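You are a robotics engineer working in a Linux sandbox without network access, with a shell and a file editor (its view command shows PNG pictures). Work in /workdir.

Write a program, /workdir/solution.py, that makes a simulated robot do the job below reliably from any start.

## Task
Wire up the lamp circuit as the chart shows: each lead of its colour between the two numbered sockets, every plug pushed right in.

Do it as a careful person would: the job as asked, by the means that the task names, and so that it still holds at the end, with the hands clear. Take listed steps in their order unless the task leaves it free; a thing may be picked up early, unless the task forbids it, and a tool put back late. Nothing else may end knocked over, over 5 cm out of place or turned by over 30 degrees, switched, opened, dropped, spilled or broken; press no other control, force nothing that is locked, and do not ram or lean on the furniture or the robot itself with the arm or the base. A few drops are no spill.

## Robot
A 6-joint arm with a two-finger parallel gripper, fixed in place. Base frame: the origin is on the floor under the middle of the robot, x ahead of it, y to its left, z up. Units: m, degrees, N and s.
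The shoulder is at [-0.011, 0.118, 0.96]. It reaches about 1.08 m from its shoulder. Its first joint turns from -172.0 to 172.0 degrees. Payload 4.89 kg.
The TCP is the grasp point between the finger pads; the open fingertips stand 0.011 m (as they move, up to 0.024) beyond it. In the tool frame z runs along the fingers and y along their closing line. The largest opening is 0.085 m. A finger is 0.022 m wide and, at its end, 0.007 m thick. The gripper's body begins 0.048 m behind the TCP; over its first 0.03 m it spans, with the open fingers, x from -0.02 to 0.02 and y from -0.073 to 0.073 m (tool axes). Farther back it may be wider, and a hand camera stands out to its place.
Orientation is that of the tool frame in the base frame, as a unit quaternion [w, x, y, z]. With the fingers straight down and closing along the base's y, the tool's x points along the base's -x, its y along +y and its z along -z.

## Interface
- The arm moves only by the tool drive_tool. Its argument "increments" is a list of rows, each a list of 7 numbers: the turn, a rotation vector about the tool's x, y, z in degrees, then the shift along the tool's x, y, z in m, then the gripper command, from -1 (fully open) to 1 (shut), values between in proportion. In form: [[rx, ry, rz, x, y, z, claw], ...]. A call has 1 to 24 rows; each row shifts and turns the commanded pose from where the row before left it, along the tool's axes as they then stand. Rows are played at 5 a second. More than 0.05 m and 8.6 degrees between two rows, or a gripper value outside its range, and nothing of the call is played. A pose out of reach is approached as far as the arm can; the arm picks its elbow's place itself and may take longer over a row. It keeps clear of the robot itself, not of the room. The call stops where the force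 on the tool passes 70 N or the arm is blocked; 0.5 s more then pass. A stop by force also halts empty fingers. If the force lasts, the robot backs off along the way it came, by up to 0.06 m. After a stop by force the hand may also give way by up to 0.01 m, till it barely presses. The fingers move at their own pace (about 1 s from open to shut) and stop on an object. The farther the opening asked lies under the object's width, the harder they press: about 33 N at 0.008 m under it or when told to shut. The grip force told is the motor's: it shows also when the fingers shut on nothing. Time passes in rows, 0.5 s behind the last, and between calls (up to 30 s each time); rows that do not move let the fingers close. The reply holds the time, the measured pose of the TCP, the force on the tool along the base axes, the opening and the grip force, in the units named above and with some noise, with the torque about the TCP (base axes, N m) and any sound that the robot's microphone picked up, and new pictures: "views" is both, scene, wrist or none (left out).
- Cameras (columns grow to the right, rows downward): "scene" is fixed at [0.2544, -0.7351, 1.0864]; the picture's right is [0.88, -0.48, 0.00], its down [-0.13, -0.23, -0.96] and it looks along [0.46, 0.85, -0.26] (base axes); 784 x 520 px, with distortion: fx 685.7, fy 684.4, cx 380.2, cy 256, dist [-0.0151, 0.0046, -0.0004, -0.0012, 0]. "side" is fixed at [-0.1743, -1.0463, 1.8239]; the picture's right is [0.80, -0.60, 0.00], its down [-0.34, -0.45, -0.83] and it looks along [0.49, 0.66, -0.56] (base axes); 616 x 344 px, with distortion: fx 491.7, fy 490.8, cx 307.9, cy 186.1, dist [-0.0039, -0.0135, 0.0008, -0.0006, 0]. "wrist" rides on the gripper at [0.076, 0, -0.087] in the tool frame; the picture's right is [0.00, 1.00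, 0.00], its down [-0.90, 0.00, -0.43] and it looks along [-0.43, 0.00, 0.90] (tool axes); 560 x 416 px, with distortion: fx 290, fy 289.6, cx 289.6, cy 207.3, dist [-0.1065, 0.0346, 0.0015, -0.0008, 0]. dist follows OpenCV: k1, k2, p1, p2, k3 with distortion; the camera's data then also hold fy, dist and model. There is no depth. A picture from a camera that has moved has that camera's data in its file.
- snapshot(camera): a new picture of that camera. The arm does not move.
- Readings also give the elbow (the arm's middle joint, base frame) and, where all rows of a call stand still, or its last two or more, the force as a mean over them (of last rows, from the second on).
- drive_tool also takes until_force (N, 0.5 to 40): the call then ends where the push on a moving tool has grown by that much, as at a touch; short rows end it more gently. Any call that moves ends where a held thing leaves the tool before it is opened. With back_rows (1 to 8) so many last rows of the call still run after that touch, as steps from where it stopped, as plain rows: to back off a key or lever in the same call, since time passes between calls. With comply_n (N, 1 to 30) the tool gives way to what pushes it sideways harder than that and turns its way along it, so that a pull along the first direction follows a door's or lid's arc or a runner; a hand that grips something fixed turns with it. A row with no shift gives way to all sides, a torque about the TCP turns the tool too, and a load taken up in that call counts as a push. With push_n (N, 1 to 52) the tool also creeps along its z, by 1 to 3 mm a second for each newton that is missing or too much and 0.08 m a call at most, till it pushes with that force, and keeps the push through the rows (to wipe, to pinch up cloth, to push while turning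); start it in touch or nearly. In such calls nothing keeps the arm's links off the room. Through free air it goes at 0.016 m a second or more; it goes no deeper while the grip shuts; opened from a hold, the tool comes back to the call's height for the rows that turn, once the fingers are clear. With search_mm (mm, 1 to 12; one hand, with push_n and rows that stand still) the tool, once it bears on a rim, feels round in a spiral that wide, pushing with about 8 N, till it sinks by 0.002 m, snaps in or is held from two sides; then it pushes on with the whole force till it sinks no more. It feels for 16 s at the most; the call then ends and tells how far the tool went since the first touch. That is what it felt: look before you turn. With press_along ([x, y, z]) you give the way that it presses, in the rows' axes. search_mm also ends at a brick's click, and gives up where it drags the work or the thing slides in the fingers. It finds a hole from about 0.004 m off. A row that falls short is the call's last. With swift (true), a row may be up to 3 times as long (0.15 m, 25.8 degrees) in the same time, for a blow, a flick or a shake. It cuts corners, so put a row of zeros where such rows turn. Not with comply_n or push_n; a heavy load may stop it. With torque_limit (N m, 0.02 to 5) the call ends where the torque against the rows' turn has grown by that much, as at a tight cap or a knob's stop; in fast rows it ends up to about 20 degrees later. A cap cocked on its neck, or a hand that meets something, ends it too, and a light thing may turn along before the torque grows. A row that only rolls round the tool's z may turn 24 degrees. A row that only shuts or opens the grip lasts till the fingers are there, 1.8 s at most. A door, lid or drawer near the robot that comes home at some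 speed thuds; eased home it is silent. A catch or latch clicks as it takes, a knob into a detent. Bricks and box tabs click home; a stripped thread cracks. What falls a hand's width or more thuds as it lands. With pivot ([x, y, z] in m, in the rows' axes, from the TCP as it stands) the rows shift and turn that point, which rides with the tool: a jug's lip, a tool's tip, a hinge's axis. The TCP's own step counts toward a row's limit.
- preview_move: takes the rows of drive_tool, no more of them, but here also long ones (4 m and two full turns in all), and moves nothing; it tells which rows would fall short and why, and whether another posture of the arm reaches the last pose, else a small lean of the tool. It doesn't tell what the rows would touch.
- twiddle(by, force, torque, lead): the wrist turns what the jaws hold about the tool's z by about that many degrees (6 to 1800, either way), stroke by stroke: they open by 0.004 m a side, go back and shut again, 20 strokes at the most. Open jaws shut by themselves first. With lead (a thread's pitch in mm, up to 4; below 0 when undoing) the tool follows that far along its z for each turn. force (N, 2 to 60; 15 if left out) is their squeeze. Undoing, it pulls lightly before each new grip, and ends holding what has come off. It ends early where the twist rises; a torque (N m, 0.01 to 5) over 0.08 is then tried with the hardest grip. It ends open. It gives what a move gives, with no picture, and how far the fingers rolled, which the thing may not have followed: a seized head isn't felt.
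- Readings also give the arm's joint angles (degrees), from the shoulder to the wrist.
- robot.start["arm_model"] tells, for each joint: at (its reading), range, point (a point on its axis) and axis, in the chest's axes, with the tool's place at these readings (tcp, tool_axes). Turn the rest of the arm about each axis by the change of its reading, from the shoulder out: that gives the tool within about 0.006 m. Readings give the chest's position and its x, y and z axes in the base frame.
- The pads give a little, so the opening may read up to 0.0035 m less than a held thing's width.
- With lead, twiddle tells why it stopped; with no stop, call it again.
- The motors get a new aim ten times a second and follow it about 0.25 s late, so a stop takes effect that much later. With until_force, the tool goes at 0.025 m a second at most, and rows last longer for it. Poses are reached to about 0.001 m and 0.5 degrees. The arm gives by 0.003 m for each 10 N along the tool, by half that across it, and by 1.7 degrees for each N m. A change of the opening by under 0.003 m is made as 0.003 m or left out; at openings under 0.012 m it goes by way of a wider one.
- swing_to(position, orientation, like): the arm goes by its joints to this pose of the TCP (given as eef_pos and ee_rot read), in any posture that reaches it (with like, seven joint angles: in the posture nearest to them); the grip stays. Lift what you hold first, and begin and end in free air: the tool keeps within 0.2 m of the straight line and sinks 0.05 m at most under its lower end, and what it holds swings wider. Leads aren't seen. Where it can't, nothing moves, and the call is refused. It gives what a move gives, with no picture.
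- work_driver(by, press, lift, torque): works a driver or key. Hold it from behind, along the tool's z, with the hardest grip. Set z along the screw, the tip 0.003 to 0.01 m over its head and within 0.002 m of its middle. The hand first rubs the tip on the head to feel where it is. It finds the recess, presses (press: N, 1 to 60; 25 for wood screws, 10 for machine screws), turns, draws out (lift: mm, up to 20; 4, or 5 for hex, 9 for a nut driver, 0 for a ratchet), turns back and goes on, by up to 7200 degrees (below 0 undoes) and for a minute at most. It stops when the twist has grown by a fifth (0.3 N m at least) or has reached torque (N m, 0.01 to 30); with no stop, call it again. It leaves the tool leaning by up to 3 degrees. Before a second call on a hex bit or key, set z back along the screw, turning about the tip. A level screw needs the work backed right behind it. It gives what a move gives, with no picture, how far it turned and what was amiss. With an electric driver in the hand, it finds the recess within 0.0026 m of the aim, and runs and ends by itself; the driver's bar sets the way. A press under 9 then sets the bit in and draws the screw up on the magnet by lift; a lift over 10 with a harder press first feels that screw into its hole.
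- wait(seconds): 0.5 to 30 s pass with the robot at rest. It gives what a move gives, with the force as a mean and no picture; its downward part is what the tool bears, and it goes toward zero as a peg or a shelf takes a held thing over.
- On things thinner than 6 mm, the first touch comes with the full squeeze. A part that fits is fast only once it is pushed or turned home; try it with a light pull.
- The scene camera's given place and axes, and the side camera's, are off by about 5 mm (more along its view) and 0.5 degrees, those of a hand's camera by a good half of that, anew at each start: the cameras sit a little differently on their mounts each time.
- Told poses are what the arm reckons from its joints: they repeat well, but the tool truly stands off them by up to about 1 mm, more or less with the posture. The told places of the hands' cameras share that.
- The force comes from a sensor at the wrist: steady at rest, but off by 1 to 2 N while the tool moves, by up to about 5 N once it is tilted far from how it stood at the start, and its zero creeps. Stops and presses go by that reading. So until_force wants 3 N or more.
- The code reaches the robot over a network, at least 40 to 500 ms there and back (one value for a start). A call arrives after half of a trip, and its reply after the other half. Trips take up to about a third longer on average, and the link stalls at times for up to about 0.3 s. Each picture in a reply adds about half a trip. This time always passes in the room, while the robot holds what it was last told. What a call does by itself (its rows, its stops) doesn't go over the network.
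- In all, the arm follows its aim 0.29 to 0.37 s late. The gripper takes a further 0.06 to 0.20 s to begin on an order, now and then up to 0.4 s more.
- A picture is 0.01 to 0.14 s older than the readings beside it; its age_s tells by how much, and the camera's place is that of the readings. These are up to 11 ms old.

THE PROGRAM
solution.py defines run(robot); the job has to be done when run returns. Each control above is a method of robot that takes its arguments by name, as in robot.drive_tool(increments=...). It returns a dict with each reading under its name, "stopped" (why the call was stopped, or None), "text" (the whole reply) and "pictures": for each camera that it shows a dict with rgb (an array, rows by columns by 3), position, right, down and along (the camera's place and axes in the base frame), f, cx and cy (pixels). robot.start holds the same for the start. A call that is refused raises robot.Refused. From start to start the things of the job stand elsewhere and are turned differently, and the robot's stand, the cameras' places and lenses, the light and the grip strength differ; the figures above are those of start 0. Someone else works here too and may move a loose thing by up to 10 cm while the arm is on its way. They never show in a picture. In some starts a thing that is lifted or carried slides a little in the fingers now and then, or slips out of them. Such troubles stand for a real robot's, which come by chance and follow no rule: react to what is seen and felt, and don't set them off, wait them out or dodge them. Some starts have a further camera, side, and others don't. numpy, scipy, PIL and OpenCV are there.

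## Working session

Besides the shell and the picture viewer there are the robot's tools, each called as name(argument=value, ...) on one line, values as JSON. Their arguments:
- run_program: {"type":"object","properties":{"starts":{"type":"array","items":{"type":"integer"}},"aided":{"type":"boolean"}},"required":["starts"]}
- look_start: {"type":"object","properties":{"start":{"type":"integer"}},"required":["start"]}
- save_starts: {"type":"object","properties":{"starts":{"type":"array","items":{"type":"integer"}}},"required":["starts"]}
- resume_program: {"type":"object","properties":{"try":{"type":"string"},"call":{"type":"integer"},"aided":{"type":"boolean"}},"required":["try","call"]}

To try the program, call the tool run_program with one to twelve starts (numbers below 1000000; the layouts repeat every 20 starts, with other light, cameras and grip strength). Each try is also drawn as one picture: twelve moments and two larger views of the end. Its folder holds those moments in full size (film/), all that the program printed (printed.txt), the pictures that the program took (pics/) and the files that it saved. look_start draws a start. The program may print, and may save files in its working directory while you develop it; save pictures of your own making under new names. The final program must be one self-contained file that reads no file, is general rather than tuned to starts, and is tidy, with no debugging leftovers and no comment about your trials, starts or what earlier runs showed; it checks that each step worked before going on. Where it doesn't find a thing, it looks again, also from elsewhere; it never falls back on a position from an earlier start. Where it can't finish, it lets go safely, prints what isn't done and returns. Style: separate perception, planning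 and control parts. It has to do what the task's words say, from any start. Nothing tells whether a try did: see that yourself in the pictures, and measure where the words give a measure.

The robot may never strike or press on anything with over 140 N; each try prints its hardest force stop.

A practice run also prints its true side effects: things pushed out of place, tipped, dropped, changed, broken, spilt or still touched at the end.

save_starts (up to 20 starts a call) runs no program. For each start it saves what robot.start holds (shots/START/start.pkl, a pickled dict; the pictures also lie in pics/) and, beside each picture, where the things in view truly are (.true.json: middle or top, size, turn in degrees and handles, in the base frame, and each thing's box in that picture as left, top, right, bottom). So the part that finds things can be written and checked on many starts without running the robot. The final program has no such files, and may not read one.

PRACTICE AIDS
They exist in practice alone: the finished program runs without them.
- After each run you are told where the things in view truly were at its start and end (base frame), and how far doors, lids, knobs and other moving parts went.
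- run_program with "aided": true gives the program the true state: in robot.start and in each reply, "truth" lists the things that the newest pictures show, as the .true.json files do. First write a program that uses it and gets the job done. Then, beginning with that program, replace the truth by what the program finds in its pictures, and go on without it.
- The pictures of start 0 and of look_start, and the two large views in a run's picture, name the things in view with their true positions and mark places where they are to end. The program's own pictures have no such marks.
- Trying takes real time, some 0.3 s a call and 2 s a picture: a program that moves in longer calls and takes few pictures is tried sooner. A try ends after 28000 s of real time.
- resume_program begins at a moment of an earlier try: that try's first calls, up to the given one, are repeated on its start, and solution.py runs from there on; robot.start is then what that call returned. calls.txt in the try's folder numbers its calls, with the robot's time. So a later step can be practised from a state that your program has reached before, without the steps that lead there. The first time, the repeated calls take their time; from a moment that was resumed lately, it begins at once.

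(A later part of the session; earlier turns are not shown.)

```bash
cd /workdir && cat src/30_leads.py
```

```text
# ======================================================================== perception: leads

# What the hand hides of the picture: (largest opening, corners of one half in focal lengths).
HAND_OUTLINES = (
    (0.030, [(0.0, 0.55), (-0.04, 0.55), (-0.04, 0.04), (-0.25, 0.04), (-0.34, 0.24), (-0.48, 0.26), (-1.1, 0.74)]),
    (0.085, [(0.0, 0.55), (-0.36, 0.55), (-0.30, 0.30), (-0.31, 0.10), (-0.47, 0.10), (-0.62, 0.34),
             (-0.90, 0.36), (-1.1, 0.52)]),
)


def clear_of_hand(view, opening):
    """Mask of the pixels that the hand does not hide."""
    mask = np.ones(view.rgb.shape[:2], np.uint8)
    if opening is not None:
        corners = np.array(next(c for limit, c in HAND_OUTLINES if opening <= limit) + [(-1.1, 1), (0, 1)])
        for side in (1, -1):
            cv2.fillPoly(mask, [np.int32(corners * (side, 1) * view.focal + view.centre)], 0)
    return mask


def coverage(image, ground, shade=0.16):
    """Share of each pixel that each lead colour covers; both inputs in bench colours.

    A pixel is explained as a lead's colour mixed with the ground, in somewhat more or less light.
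    """
    noise = 0.035
    change = image - ground
    gg = (ground * ground).sum(-1) + (noise / shade) ** 2
    gc, cc = (ground * change).sum(-1), (change * change).sum(-1)
    costs, shares = [], []
    for colour in LEAD_RGB:
        way = colour - ground
        ww, wg, wc = (way * way).sum(-1) + 1e-4, (way * ground).sum(-1), (way * change).sum(-1)
        amount = np.clip((wc * gg - wg * gc) / (ww * gg - wg * wg), 0, 1.6)
        light = (gc - amount * wg) / gg
        costs.append(cc + amount * (amount * ww - 2 * wc) - light * light * gg)
        shares.append(np.clip(amount / np.maximum(1 + light, 0.3), 0, 1))
    costs = np.stack(costs, -1)
    least = costs.min(-1, keepdims=True)
    weights = np.exp((least - costs) / (2 * noise ** 2))
    fits = np.clip(2 - np.sqrt(np.maximum(least, 0)) / 0.14, 0, 1)
    return (np.stack(shares, -1) * weights / weights.sum(-1, keepdims=True) * fits).astype(np.float32)


@dataclass
class Grid:
    """Square cells over a level patch, in the row's frame."""
    corner: np.ndarray
    shape: tuple
    cell: float = 0.001
    height: float = BODY_RADIUS

    @classmethod
    def around(cls, point, reach, cell=0.001, height=BODY_RADIUS):
        count = 2 * int(reach / cell)
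        return cls(np.asarray(point)[:2] - reach, (count, count), cell, height)

    @property
    def points(self):
        return np.stack(np.mgrid[:self.shape[0], :self.shape[1]], -1) * self.cell + self.corner

    def pixels(self, points):
        return ((np.asarray(points)[..., :2] - self.corner) / self.cell)[..., ::-1]

    def read(self, image, points):
        return sample(image, self.pixels(points))

    def draw(self, image, points, width, value=1):
        line = np.int32(np.round(self.pixels(points) * 8))
        cv2.polylines(image, [line], False, value, max(1, int(round(width / self.cell))), shift=3)


WHOLE_BENCH = Grid(np.array([-0.44, -0.62]), (460, 1240))


class Sheet:
    """One picture laid flat on a grid, with the coverage of each lead colour."""

    def __init__(self, view, row, grid, opening):
        self.view, self.grid, self.eye = view, grid, row.from_base(view.position)
        cells = np.dstack([grid.points, np.full(grid.shape, grid.height)])
        pixels = view.project(row.to_base(cells)).astype(np.float32)
        clear = cv2.remap(clear_of_hand(view, opening), pixels, None, cv2.INTER_NEAREST)
        self.seen = (clear > 0) & view.shows(pixels, 1)
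        flat = cv2.remap(view.rgb, pixels, None, cv2.INTER_LINEAR, borderMode=cv2.BORDER_REPLICATE)
        self.image = (flat / view.tint).astype(np.float32)
        self.ground = self._ground()
        self.cover = coverage(self.image, self.ground) * self.seen[..., None]

    def _ground(self):
        """The picture without the leads: bench where bench lies all round, else the local median."""
        small, seen = self.image[::2, ::2], self.seen[::2, ::2]
        if seen.any():
            small = small[tuple(ndimage.distance_transform_edt(~seen, return_distances=False, return_indices=True))]
        small = cv2.blur(small, (2, 2))
        median = cv2.medianBlur(np.uint8(np.clip(small * 128, 0, 255)), 25).astype(np.float32) / 128
        level = np.maximum(small.mean(-1), 0.01)
        bench = np.float32((np.abs(small / level[..., None] - 1).max(-1) < 0.07) & (level > 0.72) & seen)
        weight = cv2.GaussianBlur(bench, (0, 0), 6)[..., None]
        near = cv2.GaussianBlur(small * bench[..., None], (0, 0), 6) / np.maximum(weight, 1e-3)
        inside = cv2.morphologyEx(bench, cv2.MORPH_CLOSE, np.ones((25, 25)))[..., None] > 0
        return cv2.resize(np.where(inside & (weight > 0.02), near, median), self.grid.shape[::-1])

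    def flatten(self, points):
        """Where points above or below the grid's level show on it."""
        rays = np.asarray(points) - self.eye
        return self.eye[:2] + rays[..., :2] * ((self.grid.height - self.eye[2]) / rays[..., 2:])


class Mosaic:
    """Sheets joined: each spot is taken from the nearest camera that saw it."""

    def __init__(self, sheets, favourite=None):
        self.sheets, self.grid = sheets, sheets[0].grid
        cells = self.grid.points
        distances = [np.where(s.seen, np.linalg.norm(cells - s.eye[:2], axis=-1) * (0.4 if s is favourite else 1), 9)
                     for s in sheets]
        self.source = np.argmin(distances, axis=0)
        self.seen = np.any([s.seen for s in sheets], axis=0)
        self.cover, ground = sheets[0].cover.copy(), sheets[0].ground.copy()
        for k, sheet in enumerate(sheets[1:], 1):
            own = self.source == k
            self.cover[own], ground[own] = sheet.cover[own], sheet.ground[own]
        self.top = self.seen & (ground[..., 1] > 0.66)

    def sheet_at(self, point):
        column, line = np.clip(self.grid.pixels(point), 0, np.array(self.grid.shape[::-1]) - 1).astype(int)
        return self.sheets[self.source[line, column]]


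@dataclass(eq=False)
class Plug:
    """A plug in the row's frame: the middle of its body, the way its pin points, its socket if in one."""
    colour: str
    middle: np.ndarray
    yaw: float
    pitch: float = 0.0
    score: float = 0.0
    socket: int = None

    @classmethod
    def seated(cls, colour, row, socket):
        return cls(colour, np.array([-BODY_HALF, row.offsets[socket], SOCKET_HEIGHT]), 0.0, score=1.3, socket=socket)

    @property
    def axes(self):
        return attitude(self.yaw, self.pitch)

    def point(self, along):
        return self.middle + np.multiply.outer(along, heading(self.yaw, self.pitch))

    def moved(self, turn, shift):
        way = turn @ heading(self.yaw, self.pitch)
        return replace(self, middle=turn @ self.middle + shift, yaw=bearing(way), pitch=np.degrees(np.arcsin(way[2])))


def plug_scores(grid, cover, middles, yaws):
    """How well a coverage plane shows a plug, with its sleeve and cable, at each middle and yaw."""
    cos, sin = np.cos(np.radians(yaws))[:, None], np.sin(np.radians(yaws))[:, None]

    def mean(alongs, sides):
        along, side = np.array(list(itertools.product(alongs, sides))).T / 1000
        offsets = np.stack([cos * along - sin * side, sin * along + cos * side], -1)
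        return grid.read(cover, middles[:, None, None] + offsets[None]).mean(-1)

    body = mean(range(-15, 16, 5), (-4.5, 0, 4.5))
    sleeve = mean((-21, -24, -27), (-1.5, 1.5))
    cable = mean((-32, -36, -40), (0,))
    front = mean((21, 24, 27), (-3, 0, 3))
    neck = mean((-23, -27), (-6.5, 6.5))
    flanks = mean(range(-14, 15, 7), (-9.5, 9.5))
    return body + 0.3 * sleeve + 0.15 * cable - 0.35 * front - 0.3 * neck - 0.4 * flanks


def find_plugs(mosaic, colour, seated=(), least=0.7):
    """Loose plugs of one colour, best first; each one found is wiped out before the next is sought."""
    grid = mosaic.grid
    whole = mosaic.cover[..., COLOURS.index(colour)] * mosaic.top
    for plug in seated:
        if plug.colour == colour:
            for sheet in mosaic.sheets:
                wiped = np.ones(grid.shape, np.uint8)
                grid.draw(wiped, sheet.flatten(plug.point([BODY_HALF, -BODY_HALF - 0.004])), 0.017, 0)
                whole *= wiped | (mosaic.source != mosaic.sheets.index(sheet))
    cover = whole.copy()
    middles = grid.points[::2, ::2][cv2.blur(cover, (7, 7))[::2, ::2] > 0.6]
    middles = middles[middles[:, 0] < -0.006]
    if not len(middles):
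        return []
    yaws = np.arange(-180, 180, 7.5)
    scores = plug_scores(grid, whole, middles, yaws)
    plugs = []
    while len(plugs) < 8 and scores.max() > least - 0.1:
        k, j = np.unravel_index(np.argmax(scores), scores.shape)
        near = middles[k] + np.mgrid[-2:3, -2:3].reshape(2, -1).T * grid.cell
        turns = yaws[j] + np.arange(-6, 7, 2)
        fine = np.minimum(plug_scores(grid, whole, near, turns), plug_scores(grid, cover, near, turns))
        k, j = np.unravel_index(np.argmax(fine), fine.shape)
        plug = Plug(colour, np.r_[near[k], BODY_RADIUS], float(wrap(turns[j])), score=float(fine.max()))
        if plug.score > least:
            plugs.append(plug)
        grid.draw(cover, plug.point([-0.013, 0.013]), 0.013, 0)
        close = np.linalg.norm(middles - plug.middle[:2], axis=1)
        scores[close < 0.008] = -1
        again = (close >= 0.008) & (close < 0.045)
        if again.any():
            scores[again] = np.minimum(scores[again], plug_scores(grid, cover, middles[again], yaws))
    return plugs


CABLE_STEP = 0.005


def cable_evidence(mosaic, colour):
    """Per cell: above zero where this colour's cable shows, about zero where it could be hidden."""
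    k = COLOURS.index(colour)
    own = mosaic.cover[..., k]
    ridge = own - cv2.morphologyEx(own, cv2.MORPH_OPEN, np.ones((19, 19)))
    evidence = np.clip((ridge - 0.3) / 0.35, -0.8, 0.8) + 0.2 * ridge
    others = cv2.dilate(mosaic.cover.sum(-1) - own, np.ones((3, 3))) > 0.4
    return np.where(others | ~mosaic.top, np.clip(evidence, -0.1, np.where(mosaic.top, 1, 0.5)), evidence).astype(np.float32)


def trace_cable(grid, evidence, start, yaw, ends=None):
    """Follow a cable by a beam search. Gives the best path, and the best (score, path) to each end.

    start and ends are where sleeves end; each end is a point with the yaw of its plug.
    """
    turns = np.radians([0, 4, -4, 9, -9, 16, -16, 25, -25, 36, -36])
    spots = start + np.outer([-0.002, 0, 0.002], heading(yaw + 90)[:2])
    ways, scores = np.full(3, np.radians(yaw + 180)), np.zeros(3)
    history, reached = [(spots, np.zeros(3, int))], {}

    def path(index):
        points = []
        for places, parents in history[::-1]:
            points.append(places[index])
            index = parents[index]
        return np.array(points[::-1])

    longest = None
    for count in range(1, int((1.15 * CABLE_LENGTH if ends else 0.16) / CABLE_STEP)):
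        parents = np.repeat(np.arange(len(spots)), len(turns))
        turn = np.tile(turns, len(spots))
        ways = ways[parents] + turn
        step = CABLE_STEP * np.c_[np.cos(ways), np.sin(ways)]
        spots = spots[parents] + step
        scores = (scores[parents] + (grid.read(evidence, spots) + grid.read(evidence, spots - step / 2)) / 2
                  - 2.2 * turn ** 2)
        order = np.argsort(-scores)
        keys = np.round(spots[order] / 0.002) @ [1, 2000] + 1e7 * np.round(ways[order] / 0.15)
        keep = order[np.sort(np.unique(keys, return_index=True)[1])[:700]]
        spots, ways, scores = spots[keep], ways[keep], scores[keep]
        history.append((spots, parents[keep]))
        length = count * CABLE_STEP
        if length <= 0.15:
            longest = (scores[0] / count, path(0))
        for name, (point, end_yaw) in (ends or {}).items():
            miss, slant = np.linalg.norm(spots - point, axis=1), 1 - np.cos(ways - np.radians(end_yaw))
            rated = ((scores - 500 * miss - 8 * slant) / count - 3 * max(0, abs(length / CABLE_LENGTH - 1) - 0.06))
            rated[miss > 0.012] = -9
            k = int(np.argmax(rated))
            if rated[k] > reached.get(name, (-1,))[0]:
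                reached[name] = (rated[k], path(k))
    return longest, reached


@dataclass(eq=False)
class Lead:
    """The plugs of one lead that were found, and its cable from the first of them on."""
    plugs: tuple
    cable: np.ndarray
    score: float

    def cable_from(self, plug):
        return self.cable if plug is self.plugs[0] else self.cable[::-1]


def find_leads(mosaic, colour, seated, count):
    """Up to count unfinished leads of a colour. seated holds the plugs of those that are half done."""
    plugs = [p for p in seated if p.colour == colour and p.score > 0] + find_plugs(mosaic, colour, seated)
    options, common = [], cable_evidence(mosaic, colour)
    for plug in plugs:
        sheet, evidence = mosaic.sheet_at(plug.middle), common
        if plug.socket is not None:
            evidence = cable_evidence(Mosaic(mosaic.sheets, sheet), colour)
        ends = {other: (other.point(SLEEVE_END)[:2], other.yaw)
                for other in plugs if other is not plug and other.socket is None}
        (quality, stub), reached = trace_cable(mosaic.grid, evidence, sheet.flatten(plug.point(SLEEVE_END)),
                                               plug.yaw, ends)
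        if plug.socket is not None or (quality > 0.2 and plug.score > 0.9):
            options.append(Lead((plug,), stub, 0.25 * quality + 0.2 * plug.score + (plug.socket is not None)))
        options += [Lead((plug, other), cable, 1.5 * score + 0.3 * (plug.score + other.score) + (plug.socket is not None))
                    for other, (score, cable) in reached.items() if score > 0.15]
    best, best_score = [], 0
    for size in range(1, count + 1):
        for choice in itertools.combinations(options, size):
            used = [plug for lead in choice for plug in lead.plugs]
            score = sum(lead.score for lead in choice)
            if len(set(used)) == len(used) and score > best_score:
                best, best_score = list(choice), score
    return best
```

```bash
cd /workdir && cat src/35_fit.py dev/t_log.py dev/brief.py dev/u.py dev/build.sh
```

```text
# ======================================================================== perception: one plug, closely

PIN_CONTRAST = np.array([0.5, -0.75, 0.5])


def rim(directions):
    """Points on the body's section, a square with round corners, in given directions from its axis."""
    return directions * BODY_RADIUS / np.linalg.norm(directions, 3.5, axis=-1, keepdims=True)


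def outline(eye, held):
    """A plug's outline as seen from eye, all in its own frame: points, outward directions, which are the pin's."""
    axis = np.array([1.0, 0.0, 0.0])
    up = eye * (0, 1, 1) / np.hypot(*eye[1:])
    side = np.cross(up, axis)
    marks = []
    for out in (side, -side):
        marks += [(t * axis + r * out, out, False) for t, r in SLEEVE_SECTIONS]
        marks += [(t * axis + 0.8 * PIN_RADIUS * out, out, True) for t in (0.025, 0.027, 0.029)]
        if not held:
            fan = rim(out + np.outer(np.linspace(-1, 1, 21), up))
            marks += [(t * axis + fan[np.argmax(fan @ out)], out, False) for t in np.linspace(-0.014, 0.014, 11)]
    for end, angles in ((1, (-45, -35, -20, 20, 35, 45)), (-1, (-56, -50, -44, 44, 50, 56))):
        for angle in np.radians(angles):
            spoke = np.sin(angle) * side - end * np.sign(eye[0] - end * BODY_HALF) * np.cos(angle) * up
            marks.append((end * BODY_HALF * axis + rim(spoke), end * axis, False))
    ray = PIN_TIP * axis - eye
    ahead = axis - ray[0] * ray / (ray @ ray)
    ahead /= np.linalg.norm(ahead)
    marks += [((PIN_TIP - PIN_RADIUS) * axis + PIN_RADIUS * ahead + t * side, ahead, True) for t in (-0.0004, 0, 0.0004)]
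    return map(np.array, zip(*marks))


def find_edges(view, row, plug, reach, held):
    """Edges of the picture near a plug's outline: the outline's points, edge pixels, normals and weights."""
    points, outward, pin = outline((row.from_base(view.position) - plug.middle) @ plug.axes, held)
    pixels = view.project(row.to_base(plug.middle + points @ plug.axes.T))
    normals = view.project(row.to_base(plug.middle + (points + 0.001 * outward) @ plug.axes.T)) - pixels
    normals /= np.linalg.norm(normals, axis=1, keepdims=True)
    contrast = LEAD_RGB[COLOURS.index(plug.colour)] - 1
    contrast = contrast - 0.6 * contrast.mean()
    contrasts = np.where(pin[:, None], PIN_CONTRAST, contrast / np.linalg.norm(contrast))
    steps = np.arange(-reach - 1, reach + 1.01, 0.25)
    lines = (pixels[:, None, None] + steps[None, :, None, None] * normals[:, None, None]
             + np.array([-0.7, 0, 0.7])[None, None, :, None] * (normals[:, ::-1] * (1, -1))[:, None, None])
    profiles = (sample(view.rgb, lines).mean(2) / view.tint * contrasts[:, None]).sum(-1)
    drops = -ndimage.gaussian_filter1d(profiles, 2.5, axis=1, order=1, mode="nearest") * 4
    best = np.argmax(drops * np.exp(-0.5 * (steps / (1.5 * reach)) ** 2), axis=1)
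    strength = drops[np.arange(len(best)), best]
    bumps = np.maximum(drops - 0.6 * strength[:, None], 0) * (np.abs(steps - steps[best, None]) < 2)
    offsets = (bumps * steps).sum(1) / np.maximum(bumps.sum(1), 1e-9)
    weights = np.clip(strength / np.where(pin, 0.04, 0.05) - 0.3, 0, 1) * (np.abs(offsets) < reach) * view.shows(pixels)
    return points, pixels + offsets[:, None] * normals, normals, weights * np.where(pin, 0.6, 1)


def fit_plug(views, row, plug, spread, held=False, reaches=(5, 2.5, 2)):
    """Refine a plug's pose from its edges. Gives the plug and the share of its outline that agrees.

    spread tells how far off the guess may be: along, sideways, up, yaw, pitch.
    """
    def posed(values):
        shift = values[:5] * spread
        return replace(plug, middle=plug.middle + plug.axes @ shift[:3], yaw=plug.yaw + shift[3],
                       pitch=plug.pitch + shift[4])

    def misses(values, edges):
        trial = posed(values)
        return np.concatenate([
            ((pixels - view.project(row.to_base(trial.middle + points @ trial.axes.T))) * normals).sum(1)
            for view, (points, pixels, normals, _) in zip(views, edges)]) - 0.1 * values[5]

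    values = np.zeros(6)
    for reach in reaches:
        edges = [find_edges(view, row, posed(values), reach, held) for view in views]
        weights = np.concatenate([edge[3] for edge in edges])
        values = least_squares(lambda v: np.r_[weights * misses(v, edges) / (0.2 * reach), v], values,
                               loss="cauchy", f_scale=1.5, max_nfev=12).x
    agreeing = (weights > 0.2) & (np.abs(misses(values, edges)) < 1)
    return posed(values), float(agreeing.mean())


def measure_loose(views, row, plug):
    """A loose plug's exact pose; one that lies flat within the error is taken to lie flat."""
    free, agreement = fit_plug(views, row, plug, (0.003, 0.003, 0.004, 6, 10), reaches=(7, 4, 2.5, 2))
    if abs(free.middle[2] - BODY_RADIUS - 0.0005) > 0.0016 or abs(free.pitch) > 2.7:
        return free, agreement
    flat = replace(free, middle=np.r_[free.middle[:2], BODY_RADIUS], pitch=0.0)
    return fit_plug(views, row, flat, (0.002, 0.002, 1e-6, 3, 1e-3), reaches=(2.5, 2))[0], agreement


def disc(diameter):
    return cv2.getStructuringElement(cv2.MORPH_ELLIPSE, (diameter, diameter))


def grow(mask, cells):
    return cv2.dilate(np.uint8(mask), disc(2 * cells + 1)) > 0


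def at_least(mask, diameter):
    """The parts of a mask that are so many cells thick."""
    return cv2.morphologyEx(np.uint8(mask), cv2.MORPH_OPEN, disc(diameter)) > 0


class Surroundings:
    """What lies round a plug, from two near sheets: masks of things that are not the plug or its cable.

    any: all of them. tall: those higher than a flat cable. thick: plug bodies. fixed: seated plugs.
    """

    def __init__(self, sheets, plug, seated):
        self.sheets, self.grid, self.plug = sheets, sheets[0].grid, plug
        mosaic = Mosaic(sheets)
        self.seen = sheets[0].seen & sheets[1].seen
        evidence = np.mean([cable_evidence(Mosaic([sheet]), plug.colour) for sheet in sheets], axis=0)
        start = np.mean([sheet.flatten(plug.point(SLEEVE_END)) for sheet in sheets], axis=0)
        self.cable = trace_cable(self.grid, evidence, start, plug.yaw)[0][1]
        self.cable_shows = self.grid.read(evidence, self.cable) > 0.25
        solid, foreign, tall = zip(*[self._analyse(sheet) for sheet in sheets])
        raised = [foreign[k] & ~grow(solid[1 - k], 1) & self.seen for k in (0, 1)]
        self.any = foreign[0] | foreign[1] | ~mosaic.seen
        self.thick = at_least(foreign[0], 9) | at_least(foreign[1], 9)
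        self.tall = tall[0] | tall[1] | (grow(at_least(raised[0] | raised[1], 2), 3) & self.any)
        fixed = np.zeros(self.grid.shape, np.uint8)
        for other in seated:
            self.grid.draw(fixed, other.point([BODY_HALF, -BODY_HALF + 0.004]), 2 * BODY_RADIUS)
            self.grid.draw(fixed, other.point([0, SLEEVE_END - 0.012]), 0.006)
        self.fixed = fixed > 0

    def _analyse(self, sheet):
        plug, grid = self.plug, self.grid
        smooth = cv2.blur(sheet.image, (3, 3))
        coloured = sheet.cover[..., :4].sum(-1) > 0.5
        grey = (smooth[..., 1] < 0.95 * smooth.mean(-1)) & ~grow(coloured, 2) & sheet.seen
        grey = at_least(grey, 2)
        bright = grey & (smooth.mean(-1) > 0.7)
        solid = coloured | grey
        k = COLOURS.index(plug.colour)
        alike = grey & ~bright if plug.colour == "black" else sheet.cover[..., k] > 0.3
        body, rest = np.zeros((2, *grid.shape), np.uint8)
        corners = [(x, y, z) for x in (-BODY_HALF, BODY_HALF) for y in (-0.006, 0.006) for z in (-0.004, 0.005)]
        spots = grid.pixels(sheet.flatten(plug.middle + np.array(corners) @ plug.axes.T))
        cv2.fillConvexPoly(body, cv2.convexHull(np.int32(np.round(spots))), 1)
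        grid.draw(body, sheet.flatten(plug.point([0, SLEEVE_END])), 0.007)
        grid.draw(rest, sheet.flatten(plug.point([0, PIN_TIP])), 0.008)
        grid.draw(rest, self.cable, 0.008)
        own = grow(body, 2) | (rest > 0)
        unlike = at_least(coloured & ~alike, 2) | (at_least(grey & ~bright & ~alike, 3) & ~grow(alike, 1))
        foreign = at_least(solid & ~own, 2) | unlike
        across = (unlike & at_least(body, 3) & ~grow(body == 0, 2)) | (foreign & alike & grow(body, 3))
        tall = foreign & (at_least(solid & ~own, 7) | grow(at_least(bright & ~own, 2), 1) | grow(across, 12))
        return solid, foreign, tall | across

    def area(self, mask, point, yaw, alongs, sides):
        """Square millimetres of a mask in the two strips left and right of a line through point."""
        along, side = np.meshgrid(np.arange(alongs[0], alongs[1], 0.001), np.arange(sides[0], sides[1], 0.001))
        spots = [point[:2] + along[..., None] * heading(yaw)[:2] + sign * side[..., None] * heading(yaw + 90)[:2]
                 for sign in (1, -1)]
        return float(self.grid.read(np.float32(mask), np.array(spots)).sum())


def measure_held(view, row, plug):
    """The held plug's exact pose. If it is not about where it was gripped, it is sought more widely."""
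    best, agreement = fit_plug([view], row, plug, (0.001, 0.001, 0.0008, 1.0, 3), held=True, reaches=(4, 2.5, 2))
    if agreement > 0.75:
        return best, agreement
    pivot = plug.point(-0.005)
    for along, pitch in itertools.product((0, -0.004, 0.004), (0, -8, 8, -17, 17)):
        way = heading(plug.yaw, plug.pitch + pitch)
        guess = replace(plug, middle=pivot + (0.005 + along) * way, pitch=plug.pitch + pitch)
        trial, share = fit_plug([view], row, guess, (0.003, 0.001, 0.001, 1.0, 6), held=True, reaches=(6, 3, 2))
        if share > agreement + 0.1:
            best, agreement = trial, share
    return best, agreement


def ring_beside_pin(view, row, hole):
    """How far left of its expected place a socket shows between the fingers, or None."""
    cell = 0.0002
    steps = np.arange(-35, 36) * cell
    spots = hole + steps[None, :, None] * np.array([0, 1, 0]) + steps[:, None, None] * UP
    patch = sample(view.rgb.mean(-1), view.project(row.to_base(spots)))
    radius = np.hypot(*np.mgrid[-20:21, -20:21]) * cell
    template = np.float32(np.exp(-0.5 * ((radius - 0.003) / 0.0008) ** 2) - np.clip((0.0024 - radius) / 0.001, 0, 1))
    match = cv2.matchTemplate(patch, template, cv2.TM_CCOEFF_NORMED, mask=np.float32(radius < 0.0036))
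    line, column = np.unravel_index(np.argmax(np.nan_to_num(match, posinf=0)), match.shape)
    ring_beside_pin.last = match.max(), (line - 15) * cell
    return (column - 15) * cell if match[line, column] > 0.7 and 0 < column < 30 else None


# ---- development only
import pickle as _pickle, copy as _copy
np.set_printoptions(precision=1, suppress=True, linewidth=200)
_N = [0]
_PICS = []
_JOB = []
_PAL = np.array([[0,0,255],[0,220,255],[0,200,0],[255,80,0],[255,255,255]],float)


class _Rec:
    def __init__(self, robot):
        self._r = robot; self.start = robot.start; self.Refused = robot.Refused
    def __getattr__(self, name):
        f = getattr(self._r, name)
        def call(*a, **k):
            r = f(*a, **k); _N[0] += 1
            if r.get('pictures'):
                _PICS.append((_N[0], {k: v for k, v in r.items() if k not in ('pictures', 'truth')},
                              {c: {k: v for k, v in p.items() if k != 'rgb'} for c, p in r['pictures'].items()}))
            if r.get('heard') or (r.get('stopped') and 'until_force' not in k): log('   !', r.get('heard'), r.get('stopped'))
            return r
        return call


def log(*a):
    with open('log.txt', 'a') as f:
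        print(f'{_N[0]:4d}', *[round(float(x), 4) if isinstance(x, (float, np.floating)) else x for x in a], file=f)


def mark(job):
    state = {k: v for k, v in job.__dict__.items() if k != 'hand'}
    hand = {k: v for k, v in job.hand.__dict__.items() if k in ('mount', 'opening', 'aim')}
    def plain(v):
        if isinstance(v, Row): return ('Row', v.middle, v.yaw, v.offsets)
        if isinstance(v, Plug): return ('Plug', v.colour, v.middle, v.yaw, v.pitch, v.score, v.socket)
        if isinstance(v, Counter): return v
        if isinstance(v, dict): return {k: plain(x) for k, x in v.items()}
        if isinstance(v, list): return [plain(x) for x in v]
        return v
    _pickle.dump((plain(state), hand), open(f'state_{_N[0]:04d}.pkl', 'wb'))
    _pickle.dump(_PICS, open('pics.pkl', 'wb'))
    _JOB[:] = [job]
    log('== seated', sorted(k + 1 for k in job.seated))


def _draw(b, leads=(), chosen=None):
    g = b.grid
    def P(pt):
        x, y = g.pixels(pt); return (int(round(g.shape[1] - 0.5 - x)), int(round(g.shape[0] - 0.5 - y)))
    im = sum(p.image * (b.source == k)[..., None] * p.seen[..., None] for k, p in enumerate(b.sheets))[..., ::-1] * np.array([135, 160, 138])
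    im = np.ascontiguousarray(np.uint8(np.clip(im, 0, 255))[::-1, ::-1])
    for l in leads:
        for q in l.cable[::3]: cv2.circle(im, P(q), 1, (255, 0, 255), -1)
        for p in l.plugs:
            cv2.arrowedLine(im, P(p.point(-0.017)), P(p.point(0.033)), (255, 255, 255) if p is chosen else (255, 0, 255), 1, tipLength=0.2)
    cv2.putText(im, str(_N[0]), (170, 440), 0, 0.8, (255, 255, 255), 2)
    return im


def show(job, mosaic, leads, move):
    cv2.imwrite(f'ov_{_N[0]:04d}.jpg', _draw(mosaic, leads, move and move.plug)[:, 150:1120])
    log('leads', ' '.join(f"{l.plugs[0].colour[:3]}{len(l.plugs)}:{l.score:.1f}" for l in leads),
        '| move', move and (move.plug.colour, move.plug.middle[:2] * 1000, round(move.plug.yaw), move.socket + 1))


def show_near(near, grips):
    g = near.grid; z = 2
    def P(pt):
        x, y = g.pixels(pt); return (int(round((g.shape[1] - 0.5 - x) * z)), int(round((g.shape[0] - 0.5 - y) * z)))
    im = np.uint8(np.clip(near.sheets[0].image[::-1, ::-1, ::-1] * np.array([135, 160, 138]), 0, 255))
    ov = np.zeros((*g.shape, 3), np.uint8); ov[near.any] = (120, 120, 120); ov[near.tall] = (0, 140, 255); ov[near.thick] = (0, 0, 255); ov[near.fixed] = (255, 0, 0)
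    im, ov = cv2.resize(im, None, fx=z, fy=z), cv2.resize(ov[::-1, ::-1], None, fx=z, fy=z, interpolation=0)
    for t in (im, ov):
        for q, sh in zip(near.cable, near.cable_shows): cv2.circle(t, P(q), 1, (255, 0, 255) if sh else (90, 0, 90), -1)
        for k, (gr, col) in enumerate(zip(grips, ((0, 255, 0), (255, 255, 0)))):
            if gr is None: continue
            for s in (1, -1):
                h = gr.opening / 2
                cv2.polylines(t, [np.int32([P(gr.position + a * heading(gr.yaw) + s * b * heading(gr.yaw + 90)) for a, b in ((-.011, h), (.011, h), (.011, h + .0075), (-.011, h + .0075))])], True, col, 1)
            cv2.putText(ov, f'{_N[0]} r{gr.risk:.1f}', (112, 134 + 16 * k), 0, 0.5, col, 1)
    cv2.imwrite(f'nr_{_N[0]:04d}.jpg', np.vstack([im[120:400, 110:370], ov[120:400, 110:370]]))


Grip.__repr__ = lambda g: f'at{g.position * 1000} yaw{g.yaw:.0f} o{g.opening * 1000:.0f} s{g.along * 1000:.0f} r{g.risk:.1f} b{g.retreat * 1000:.0f}'
_run = run
def run(robot):
    try:
        _run(_Rec(robot))
    finally:
        _pickle.dump(_PICS, open('pics.pkl', 'wb'))
        print('seated', _JOB and len(_JOB[0].seated), 'setbacks', _JOB and sum(_JOB[0].setbacks.values()))
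import sys,re
def nums(l): return [float(x) for x in re.findall(r'-?\d+\.?\d*(?:e-?\d+)?',l)]
def brief(run,only_bad=False):
    lines=[];cur=''
    for l in open(f'/workdir/runs/{run}/log.txt'):
        n=l.split()[0]; w=l.split()[1]; f=nums(l)[1:]; rest=' '.join(l.split()[2:])
        if w=='==': 
            if cur: lines.append(cur)
            cur=''
        elif w=='leads':
            m=l.split('| move')[1]; g=nums(m)
            singles=re.findall(r'([a-z]{3})1:',l.split('|')[0])
            cur+=f"{n} "+(m.split("'")[1][:3]+f'({g[0]:.0f},{g[1]:.0f},{g[2]:.0f})>{g[3]:.0f}' if g else 'none')+(' SINGLE'+','.join(singles) if singles else '')
        elif w=='fit': cur+=(f' z{f[2]:.0f}p{f[4]:.0f}' if f[4] or abs(f[2]-6)>0.2 else '')+(f' ag{f[5]}' if f[5]<0.7 else '')
        elif w=='grip': cur+=' r'+(l.split(' r')[-1].split()[0] if ' r' in l else 'None')+(' b'+l.split(' b')[-1].strip() if ' b' in l and not l.strip().endswith('b0') else '')
        elif w=='clear': cur+=' CLEAR '+' '.join(l.split()[-3:])
        elif w=='take': cur+=f' TAKE{f[:3]}' if abs(f[2])>2 or max(abs(f[0]),abs(f[1]))>1.8 else ''
        elif w=='shut': cur+=f' w{f[0]*1e3:.1f}' if not 0.012<f[0]<0.013 else ''
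        elif w=='sight': cur+=f' SIGHT{f}' if abs(f[0])>1.5 or abs(f[2])>1.5 or abs(f[4])>3 or f[5]<0.6 else ''
        elif w=='ring': cur+=' noring' if not f else (f' ring{f[0]}' if abs(f[0])>1 else '')
        elif w=='front': cur+=f' FRONT{f[1:3]}' if max(abs(f[1]),abs(f[2]))>0.9 else ''
        elif w=='enter': cur+=f' ENTER{f[:3]}' if f[0]<4 else ''
        elif w=='search': cur+=f' SEARCH{f[:3]}'
        elif w=='push': last=f
        elif w=='in': cur+=f' in{last[1]:.0f}/{-last[4]:.0f}N'+('' if 'True' in l else ' NOSNAP')
        elif w=='!': cur+='' if 'snap None' in l else ' !'+n+' '+rest[:75]
        elif w=='spot': pass
        else: cur+=f' {w.upper()} '+rest[:90]
    lines.append(cur)
    for c in lines:
        if not only_bad or re.search(r'[A-Z]{3}|!',c): print(c)
if __name__=='__main__':
    bad='-b' in sys.argv
    for r in sys.argv[1:]:
        if r!='-b': print('##',r); brief(r,bad)
import sys,json,glob,pickle,time; sys.path[:0]=['/workdir','/workdir/dev']
import cv2,numpy as np
import main as M
from mont import mont
np.set_printoptions(precision=4,suppress=True,linewidth=200)
def pic(path):
    path=path[:-4] if path.endswith('.png') else path
    p=json.load(open(path+'.json')); p['rgb']=cv2.imread(path+'.png')[:,:,::-1].copy(); return p
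def wrists(run): return [pic(f) for f in sorted(glob.glob(f'/workdir/runs/{run}/pics/*_wrist.png'))]
import re
def calib(run):
    for l in open(f'/workdir/runs/{run}/printed.txt'):
        if l.startswith('['):
            v=[float(x) for x in re.findall(r'-?\d+\.?\d*(?:e-?\d+)?',l)]
            return M.Row(np.array(v[:3]),v[3]),np.array(v[4:10])
PAL=np.array([[0,0,255],[0,220,255],[0,200,0],[255,80,0],[255,255,255]],float)
def flipv(im): return np.ascontiguousarray(im[::-1,::-1])

def draw(b,plugs=(),paths=(),photo=False,zoom=1):
    g=b.grid
    def P(pt):
        x,y=g.pixels(pt); return (int(round((g.shape[1]-0.5-x)*zoom)),int(round((g.shape[0]-0.5-y)*zoom)))
    if photo:
        im=sum(p.image*(b.source==k)[...,None]*p.seen[...,None] for k,p in enumerate(b.sheets))[...,::-1]*np.array([135,160,138])
    else:
        im=b.cover@PAL+(~b.seen)[...,None]*np.array([60,0,60])+(b.seen&~b.top)[...,None]*np.array([40,40,0])
    im=flipv(np.uint8(np.clip(im,0,255)))
    if zoom!=1: im=cv2.resize(im,None,fx=zoom,fy=zoom,interpolation=cv2.INTER_CUBIC if zoom>1 else cv2.INTER_AREA)
    for p in plugs:
        cv2.arrowedLine(im,P(p.point(-0.017)),P(p.point(0.033)),(255,0,255),1,tipLength=0.2)
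        cv2.putText(im,f'{p.score:.2f}',P(p.point(0.04)),0,0.35,(255,255,0),1)
    for path in paths:
        for q in path[::2]: cv2.circle(im,P(q),1,(255,0,255),-1)
    return im

import os
def unplain(v):
    if isinstance(v,tuple) and v and isinstance(v[0],str) and v[0]=='Row': return M.Row(*v[1:])
    if isinstance(v,tuple) and v and isinstance(v[0],str) and v[0]=='Plug': return M.Plug(*v[1:])
    if type(v) is dict: return {k:unplain(x) for k,x in v.items()}
    if isinstance(v,list): return [unplain(x) for x in v]
    return v
class Run:
    def __init__(s,name):
        s.dir=d=f'/workdir/runs/{name}/'
        P=pickle.load(open(d+'pics.pkl','rb')); files=[f for f in sorted(glob.glob(d+'pics/*_wrist.png')) if not f.endswith('000_wrist.png')]
        s.file={p[0]:f for p,f in zip(P,files)}; s.reply={p[0]:p[1] for p in P}; s.meta={p[0]:p[2]['wrist'] for p in P}
        s.states=sorted(int(f[-8:-4]) for f in glob.glob(d+'state_*.pkl'))
        st,h=s.state(s.states[0]); s.row=st['row']; s.mount=h['mount']
        s.log=open(d+('log.txt' if os.path.exists(d+'log.txt') else 'printed.txt')).read().split('\n')
    def state(s,n):
        k=max(x for x in s.states if x<=n); st,h=pickle.load(open(s.dir+f'state_{k:04d}.pkl','rb')); return unplain(st),h
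    def view(s,n):
        p=dict(s.meta[n]); p['rgb']=cv2.imread(s.file[n])[:,:,::-1].copy(); return M.View(p,s.mount)
    def pose(s,n):
        r=s.reply[n]; w,x,y,z=r['ee_rot']; return s.row.from_base(r['eef_pos']), s.row.axes.T@M.Rotation.from_quat([x,y,z,w]).as_matrix()
def nums(l): return [float(x) for x in re.findall(r'-?\d+\.?\d*(?:e-?\d+)?',l)]
#!/bin/bash
cd /workdir; cat src/*.py > main.py
if [ -n "$1" ]; then cat main.py "$@" > solution.py; else cp main.py solution.py; fi
python3 -c "import ast;ast.parse(open('/workdir/solution.py').read())"
```

```bash
cd /workdir && python3 dev/brief.py 010_start0 010_start4 010_start3; ls runs/010_start0 | head -100 | tr '\n' ' '
```

```text
## 010_start0
18 blu(-167,-291,-32)>12 r0.0 in18/19N
49 blu(-189,-331,-38)>14 r0.0 in17/15N
79 gre(-100,195,-20)>13 r0.0 HAUL [-115. -160.] in17/17N
116 gre(-142,-122,26)>10 z9p-4 r0.0 in18/23N
148 red(-124,323,92)>3 r27.1 CLEAR s-88 r0.0 b0 w2.3
168 red(-157,302,54)>3 r31.3 CLEAR s-83 r0.0 b0 w2.0
188 red(-166,264,50)>3 r17.9 CLEAR s-68 r0.0 b0 w2.0
208 red(-139,198,-4)>2 r3.1 CLEAR s8 r0.0 b0
228 red(-136,265,4)>2 r0.0 in18/16N
258 red(-122,197,-20)>3 r0.0 in18/14N
288 red(-139,138,15)>1 r0.0 ENTER[1.4, 0.1, -0.7] !307 None stopped in row 4: it sank and bears again, or is held from two sides;  SEARCH[13.6, 0.5, -0.1] in18/12N
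319 red(-127,98,-54)>5 r0.0 SIGHT[1.8, 0.7, 0.3, -0.3, 0.9, 1.0] in18/19N
350 bla(-187,-68,-13)>4 r0.0 in18/14N
381 bla(-261,-79,-77)>7 r0.0 in18/17N
411 yel(-173,-167,-22)>8 r0.0 b23 in18/17N
443 yel(-186,-258,-50)>11 r5.3 b30 CLEAR s-68 r0.0 b74 w2.9
465 yel(-229,-194,-50)>11 r0.0 b19 in17/17N
497 yel(-71,1,-6)>9 r1.0 b24 FAILED [-99.1 -86.9 55. ] 0.0125 [0.2 1.2 0.2] stopped in row 11: the force on the tool changed b
 !517 None stopped in row 4: the force on the tool passed its limit at 87 N (the  !519 None stopped in row 4: the force on the tool passed its limit at 87 N (the 522 yel(-63,49,10)>6 r0.0 ENTER[2.1, 0.1, 0.2] !541 None stopped in row 4: it sank and bears again, or is held from two sides;  SEARCH[12.1, 0.2, 0.1] in18/17N
554 none SINGLEyel
## 010_start4
18 gre(-73,226,-30)>13 r0.0 HAUL [-160. -170.] in17/13N
53 gre(-163,-178,0)>10 r0.0 FRONT[0.5, -1.2] in17/17N
83 red(-139,275,11)>3 r0.0 in18/15N
112 red(-144,331,45)>2 r0.0 in17/21N
142 red(-90,113,15)>1 r0.0 in17/15N
171 red(-93,95,-54)>5 r0.0 in18/21N
203 bla(-84,-96,-17)>4 r0.0 HAUL [-115. 45.] ENTER[0.9, 0.3, -0.4] !227 None stopped in row 4: it sank and bears again, or is held from two sides;  SEARCH[12.6, 0.5, 0.2] in18/19N
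240 bla(-139,34,-32)>7 r0.0 in18/23N
272 yel(-50,0,-2)>6 r22.1 b23 CLEAR s-20 r0.0 b23 TAKE[1.3, -0.3, 5.0]
292 yel(-50,0,-2)>6 r26.8 b23 CLEAR s-48 r0.0 b22 TAKE[0.8, -0.6, 2.6] w4.0
317 yel(-52,5,-4)>6 r22.6 CLEAR s-58 r0.4 b74 w2.8
338 yel(-55,13,2)>6 r12.0 CLEAR s-53 r0.5 b0 TAKE[1.0, -0.5, 3.2]
354 yel(-53,-44,-6)>9 r1.2 CLEAR s-20 r0.0 b0
374 yel(-114,-76,-6)>9 r0.0 ENTER[3.9, -0.1, 0.6] !393 None stopped in row 4: it sank and bears again, or is held from two sides;  SEARCH[11.4, -0.1, 0.5] in17/24N
407 yel(-91,-199,13)>8 r25.2 b51 CLEAR s-73 r0.0 b58 w2.8
429 yel(-147,-184,8)>8 r0.0 in17/16N
460 yel(-69,-243,22)>11 r0.0 in17/18N
491 blu(-66,-206,-17)>12 z9p-6 r27.9 CLEAR s-58 r4.0 b74 w2.5
516 blu(-73,-214,-24)>12 z9p-5 r15.4 CLEAR s-63 r5.4 b74 TAKE[-0.1, -0.1, 2.8] w2.5
542 blu(-122,-226,-20)>12 r28.4 CLEAR s-118 r0.0 b74 w2.5
568 blu(-167,-175,38)>12 r11.9 CLEAR s16 r0.0 b0
 !583 None stopped in row 4: the force on the tool passed its limit at 111 N (the588 blu(-176,-316,-20)>14 r0.5 ENTER[0.9, -0.2, 0.4] !607 None stopped in row 4: it sank and bears again, or is held from two sides;  SEARCH[12.0, 0.1, 0.3] in17/19N
620 yel(-54,14,2)>6 r9.9 TAKE[0.3, -0.3, 2.5] SIGHT[6.6, -0.1, -3.0, -0.1, 12.2, 1.0] !642 None stopped in row 1: the held thing left the tool; the commanded pose is  in37/0N NOSNAP
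658 blu(-190,-199,70)>12 r27.5 CLEAR s20 r0.0 b0
 !675 None stopped in row 3: the force on the tool passed its limit at 96 N (the 680 blu(-202,-216,73)>12 r0.8 b35 ENTER[3.7, -0.3, 0.5] !701 None stopped in row 4: it sank and bears again, or is held from two sides;  SEARCH[10.7, -0.3, -0.1] in17/20N
714 none
## 010_start3
18 gre(-110,193,12)>13 z8p0 r0.0 HAUL [-130. -160.] ENTER[-0.4, -0.1, 0.4] !43 None stopped in row 4: it sank and bears again, or is held from two sides;  SEARCH[11.6, 0.1, 0.7] in16/17N
55 gre(-145,-150,28)>10 SINGLEred r0.0 in17/17N
85 red(-112,133,2)>2 r17.1 CLEAR s12 r0.0 b0
105 red(-85,272,40)>3 r55.8 CLEAR s-153 r2.2 b0 TAKE[0.3, 0.7, 5.8]
125 red(-74,247,24)>2 r39.5 CLEAR s-93 r3.4 b0 w2.9
149 red(-115,314,19)>3 r60.7 CLEAR s-88 r0.8 b0 w2.9
169 red(-118,262,32)>3 r50.0 CLEAR s-133 r0.1 b0 w2.0
193 red(-140,263,52)>3 r29.0 CLEAR s-88 r0.0 b0 w2.4
213 red(-124,234,20)>2 z8p1 r60.0 CLEAR s-123 r0.0 b74 w2.9
239 red(-194,216,-4)>2 r28.5 CLEAR s-78 r0.0 b0 w2.0
259 red(-113,89,0)>5 r0.0 in17/12N
289 red(-145,201,41)>1 r4.4 CLEAR s20 r0.0 b0
309 red(-116,231,42)>1 r0.0 in18/14N
341 bla(-112,-61,10)>4 r0.0 in17/20N
373 bla(-105,-98,-47)>7 r0.0 in17/21N
405 yel(-66,-227,-2)>8 r0.0 ENTER[0.6, -0.3, 0.6] !424 None stopped in row 4: it sank and bears again, or is held from two sides;  SEARCH[12.5, 0.2, 0.8] in17/19N
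437 yel(-64,-270,-10)>11 r25.6 CLEAR s-88 r0.3 b74 w2.9
459 yel(-137,-242,-30)>11 r0.5 b15 ENTER[0.5, 0.1, 0.3] !480 None stopped in row 4: it sank and bears again, or is held from two sides;  SEARCH[11.1, 0.0, 0.6] in17/17N
493 yel(-126,-3,34)>9 r0.0 b23 ENTER[0.8, 0.2, 0.0] !514 None stopped in row 4: it sank and bears again, or is held from two sides;  SEARCH[11.6, 0.1, 0.6] in18/19N
527 yel(-151,33,36)>6 r5.4 CLEAR s-31 r0.0 b0 w7.7
547 yel(-156,78,62)>6 r0.0 ENTER[0.3, -0.0, -0.6] !566 None stopped in row 4: it sank and bears again, or is held from two sides;  SEARCH[10.7, 0.3, 0.9] in17/20N
579 blu(-98,-341,-18)>12 r0.0 ENTER[0.6, 0.2, -0.1] !598 None stopped in row 4: it sank and bears again, or is held from two sides;  SEARCH[12.2, 0.2, 0.5] in17/21N
611 blu(-112,-384,-34)>14 r0.0 in17/20N
642 red(-182,290,20)>2 r0.0 in17/18N
672 red(-178,217,-22)>3 r5.1 w0.0
689 red(-174,202,-92)>3 r10.9 b28 SIGHT[1.8, 1.4, -0.6, -0.4, 3.4, 1.0] in19/20N
722 none
calls.txt film film.png log.txt nr_0022.jpg nr_0053.jpg nr_0083.jpg nr_0120.jpg nr_0152.jpg nr_0172.jpg nr_0192.jpg nr_0212.jpg nr_0232.jpg nr_0262.jpg nr_0292.jpg nr_0323.jpg nr_0354.jpg nr_0385.jpg nr_0415.jpg nr_0447.jpg nr_0469.jpg nr_0501.jpg nr_0526.jpg ov_0018.jpg ov_0049.jpg ov_0079.jpg ov_0116.jpg ov_0148.jpg ov_0168.jpg ov_0188.jpg ov_0208.jpg ov_0228.jpg ov_0258.jpg ov_0288.jpg ov_0319.jpg ov_0350.jpg ov_0381.jpg ov_0411.jpg ov_0443.jpg ov_0465.jpg ov_0497.jpg ov_0522.jpg ov_0554.jpg pics pics.pkl printed.txt solution.py state_0012.pkl state_0043.pkl state_0073.pkl state_0110.pkl state_0142.pkl state_0162.pkl state_0182.pkl state_0202.pkl state_0222.pkl state_0252.pkl state_0282.pkl state_0313.pkl state_0344.pkl state_0375.pkl state_0405.pkl state_0437.pkl state_0459.pkl state_0491.pkl state_0516.pkl state_0548.pkl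 
```

```bash
cd /workdir && sed -n '/^ 497/,/^ 526/p' runs/010_start0/log.txt | cut -c1-420; sed -n '512,521p' runs/010_start0/calls.txt | cut -c1-500; echo; sed -n '/^ 568/,/^ 590/p' runs/010_start4/log.txt | cut -c1-420; sed -n '578,587p' runs/010_start4/calls.txt | cut -c1-500
```

```text
 497 leads yel2:1.9 | move ('yellow', array([-71.,   1.]), -6, 9)
 501 fit [-73.5   1.2   6. ] -5.4 -0.0 0.9
 501 grip at[-74.5   1.3  28.3] yaw-5 o21 s-1 r1.0 b24
 505 take [1.  0.1 0.7] [-0.4 -0.6  1.5]
 506 shut 0.0125 [-0.7 -0.9  1.7]
 511 failed [-99.1 -86.9  55. ] 0.0125 [0.2 1.2 0.2] stopped in row 11: the force on the tool changed by as much as was asked; the commanded pose now lies on the row's line, as far along as the tool got
 516 == seated [1, 2, 3, 4, 5, 7, 8, 10, 11, 12, 13, 14]
 517    ! None stopped in row 4: the force on the tool passed its limit at 87 N (the readings are from after the stop); the commanded pose is now the measured one
 519    ! None stopped in row 4: the force on the tool passed its limit at 87 N (the readings are from after the stop); the commanded pose is now the measured one
 522 leads yel2:2.1 | move ('yellow', array([-63.,  49.]), 10, 6)
 526 fit [-63.7  48.3   6. ] 7.4 0.0 0.97
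512 970.9 s drive_tool
513 972.2 s drive_tool
514 974.8 s drive_tool
515 976.5 s drive_tool
516 979.3 s drive_tool
517 981.5 s drive_tool
518 984.3 s drive_tool
519 986.9 s drive_tool
520 989.5 s drive_tool
521 992.6 s drive_tool

 568 leads yel2:2.9 blu2:1.9 | move ('blue', array([-167., -175.]), 38, 12)
 572 fit [-168.1 -175.8    6. ] 36.4 0.0 0.87
 572 grip at[-166.5 -174.6   28.3] yaw36 o16 s2 r11.9 b0
 572 clear at[-155.2 -166.3   26. ] yaw36 o17 s16 r0.0 b0
 576 take [-0.  -0.6 -0. ] [-0.4 -1.5  1. ]
 577 shut 0.0124 [-0.4 -1.4  1.2]
 577 spot [-195. -205.]
 582 == seated [1, 2, 3, 4, 5, 7, 8, 9, 10, 11, 13]
 583    ! None stopped in row 4: the force on the tool passed its limit at 111 N (the readings are from after the stop); the commanded pose is now the measured one
 588 leads yel2:3.1 blu2:2.0 | move ('blue', array([-176., -316.]), -20, 14)
 592 fit [-177.5 -315.1    6. ] -18.9 0.0 1.0
 592 grip at[-181.2 -313.8   28.3] yaw-19 o21 s-4 r0.5 b0
 596 take [0.6 0.1 0.1] [-0.4 -1.5  0.5]
 597 shut 0.0124 [-0.3 -1.4  0.8]
 602 sight [-0.2  0.5  0.7] -0.0 0.4 1.0
 602 ring 0.2
 605 front [-3.3  0.3  0.2] [ 0.  -1.1 -4.3]
 606 enter [ 0.9 -0.2  0.4] [-0.5 -1.9  0.6]
 607    ! None stopped in row 4: it sank and bears again, or is held from two sides; the commanded pose is now the measured one
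 607 search [12.   0.1  0.3] [-1.3 -1.3  0.5]
 608 push 0.0175 [12.6 -0.   0.4] [-16.    0.8   3.8] []
 609 push 0.0195 [13.2 -0.1  0.4] [-19.8   2.    5.3] []
 610    ! snap None
 610 push 0.0215 [16.2 -0.   0.2] [-15.5   0.3   4.5] ['snap']
 611 push 0.0235 [17.4 -0.2  0.3] [-18.7   1.    4.7] ['snap']
 614 in True
 614 == seated [1, 2, 3, 4, 5, 7, 8, 9, 10, 11, 13, 14]
 620 leads yel2:2.9 blu2:3.0 | move ('yellow', array([-54.,  14.]), 2, 6)
 624 fit [-56.9  14.1   6. ] 0.3 -0.0 0.99
 624 grip at[-72.9  14.   28.3] yaw0 o16 s-16 r9.9 b0
 628 take [ 0.3 -0.3  2.5] [ 1.4 -2.   1.5]
 629 shut 0.0124 [ 0.5 -2.8  1.3]
 634 sight [ 6.6 -0.1 -3. ] -0.1 12.2 1.0
 634 ring 0.2
 637 front [-4.   0.5 -0.1] [ 0.  -0.7  1. ]
 638 enter [ 5.5 -0.6 -0.2] [-5.3 -2.   0.5]
 639 push 0.0175 [11.7 -0.6 -3.7] [-14.2  -1.6   0. ] []
 640 push 0.0195 [11.8 -0.6 -3.9] [-20.2  -1.7   0.6] []
 641 push 0.0215 [15.2 -0.8 -4.7] [-13.4  -1.4  -1.4] []
 642    ! None stopped in row 1: the held thing left the tool; the commanded pose is now the measured one
 642 push 0.0235 [21.3 -0.8 -0.8] [-0.5 -1.   1.3] []
 643 push 0.0255 [24.8 -0.6 -0.3] [-0.1 -1.7  0.1] []
 644 push 0.0275 [27.2 -0.7 -0.3] [-0.5 -0.9  0. ] []
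 645 push 0.0295 [29.2 -0.6 -0.2] [-0.2 -0.9  0.3] []
 646 push 0.0315 [31.5 -0.7 -0.1] [-0.3 -1.   0.7] []
 647 push 0.0335 [32.7 -0.3 -0.3] [-0.7 -1.   2. ] []
 648 push 0.0355 [34.8 -0.3 -0.2] [-0.9 -1.5  0.8] []
 649 push 0.0375 [37.2 -0.3  0. ] [-0.4 -1.   0.8] []
 652 in False
 652 == seated [1, 2, 3, 4, 5, 6, 7, 8, 9, 10, 11, 13, 14]
 658 leads blu2:3.1 | move ('blue', array([-190., -199.]), 70, 12)
 662 fit [-190.5 -199.6    6. ] 68.6 -0.0 0.91
 662 grip at[-189.8 -197.8   28.3] yaw69 o16 s2 r27.5 b0
 662 clear at[-183.2 -181.    26. ] yaw69 o17 s20 r0.0 b0
 666 take [-0.   0.3 -0.3] [-0.4 -1.5  0.6]
 667 shut 0.0124 [-0.4 -1.4  0.5]
 667 spot [-230. -235.]
 674 == seated [1, 2, 3, 4, 5, 6, 7, 8, 9, 10, 11, 13, 14]
 675    ! None stopped in row 3: the force on the tool passed its limit at 96 N (the readings are from after the stop); the commanded pose is now the measured one
 680 leads blu2:3.1 | move ('blue', array([-202., -216.]), 73, 12)
 684 fit [-202.4 -217.7    6. ] 72.0 -0.0 0.92
 684 grip at[-203.7 -221.5   28.3] yaw72 o16 s-4 r0.8 b35
 688 take [ 0.1 -0.5  0.1] [ 0.  -1.   0.6]
 689 shut 0.0124 [ 0.1 -0.5  0.4]
 696 sight [-0.7  0.3  0.2] -0.2 0.4 1.0
 696 ring 0.0
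 699 front [-7.4  0.3 -0. ] [ 0.   4.8 -0.5]
 700 enter [ 3.7 -0.3  0.5] [-1.9 -1.4  2.4]
 701    ! None stopped in row 4: it sank and bears again, or is held from two sides; the commanded pose is now the measured one
 701 search [10.7 -0.3 -0.1] [-1.1 -1.6  0.1]
 702 push 0.0175 [12.5 -0.2  0.1] [-16.3   0.8   4.7] []
 703 push 0.0195 [13.5 -0.2 -0.1] [-19.8   1.2   5.4] []
 704    ! snap None
 704 push 0.0215 [16.9 -0.3 -0.1] [-14.4   0.1   3.1] ['snap']
 705 push 0.0235 [17.3 -0.4 -0.3] [-20.5   2.    4.7] ['snap']
 708 in True
 708 == seated [1, 2, 3, 4, 5, 6, 7, 8, 9, 10, 11, 12, 13, 14]
 714 leads  | move None
578 1114.5 s drive_tool
579 1116.8 s drive_tool
580 1118.9 s drive_tool
581 1120.2 s drive_tool
582 1123.2 s drive_tool
583 1125.3 s drive_tool
584 1128.7 s drive_tool
585 1131.1 s drive_tool
586 1132.0 s drive_tool
587 1134.6 s drive_tool
```

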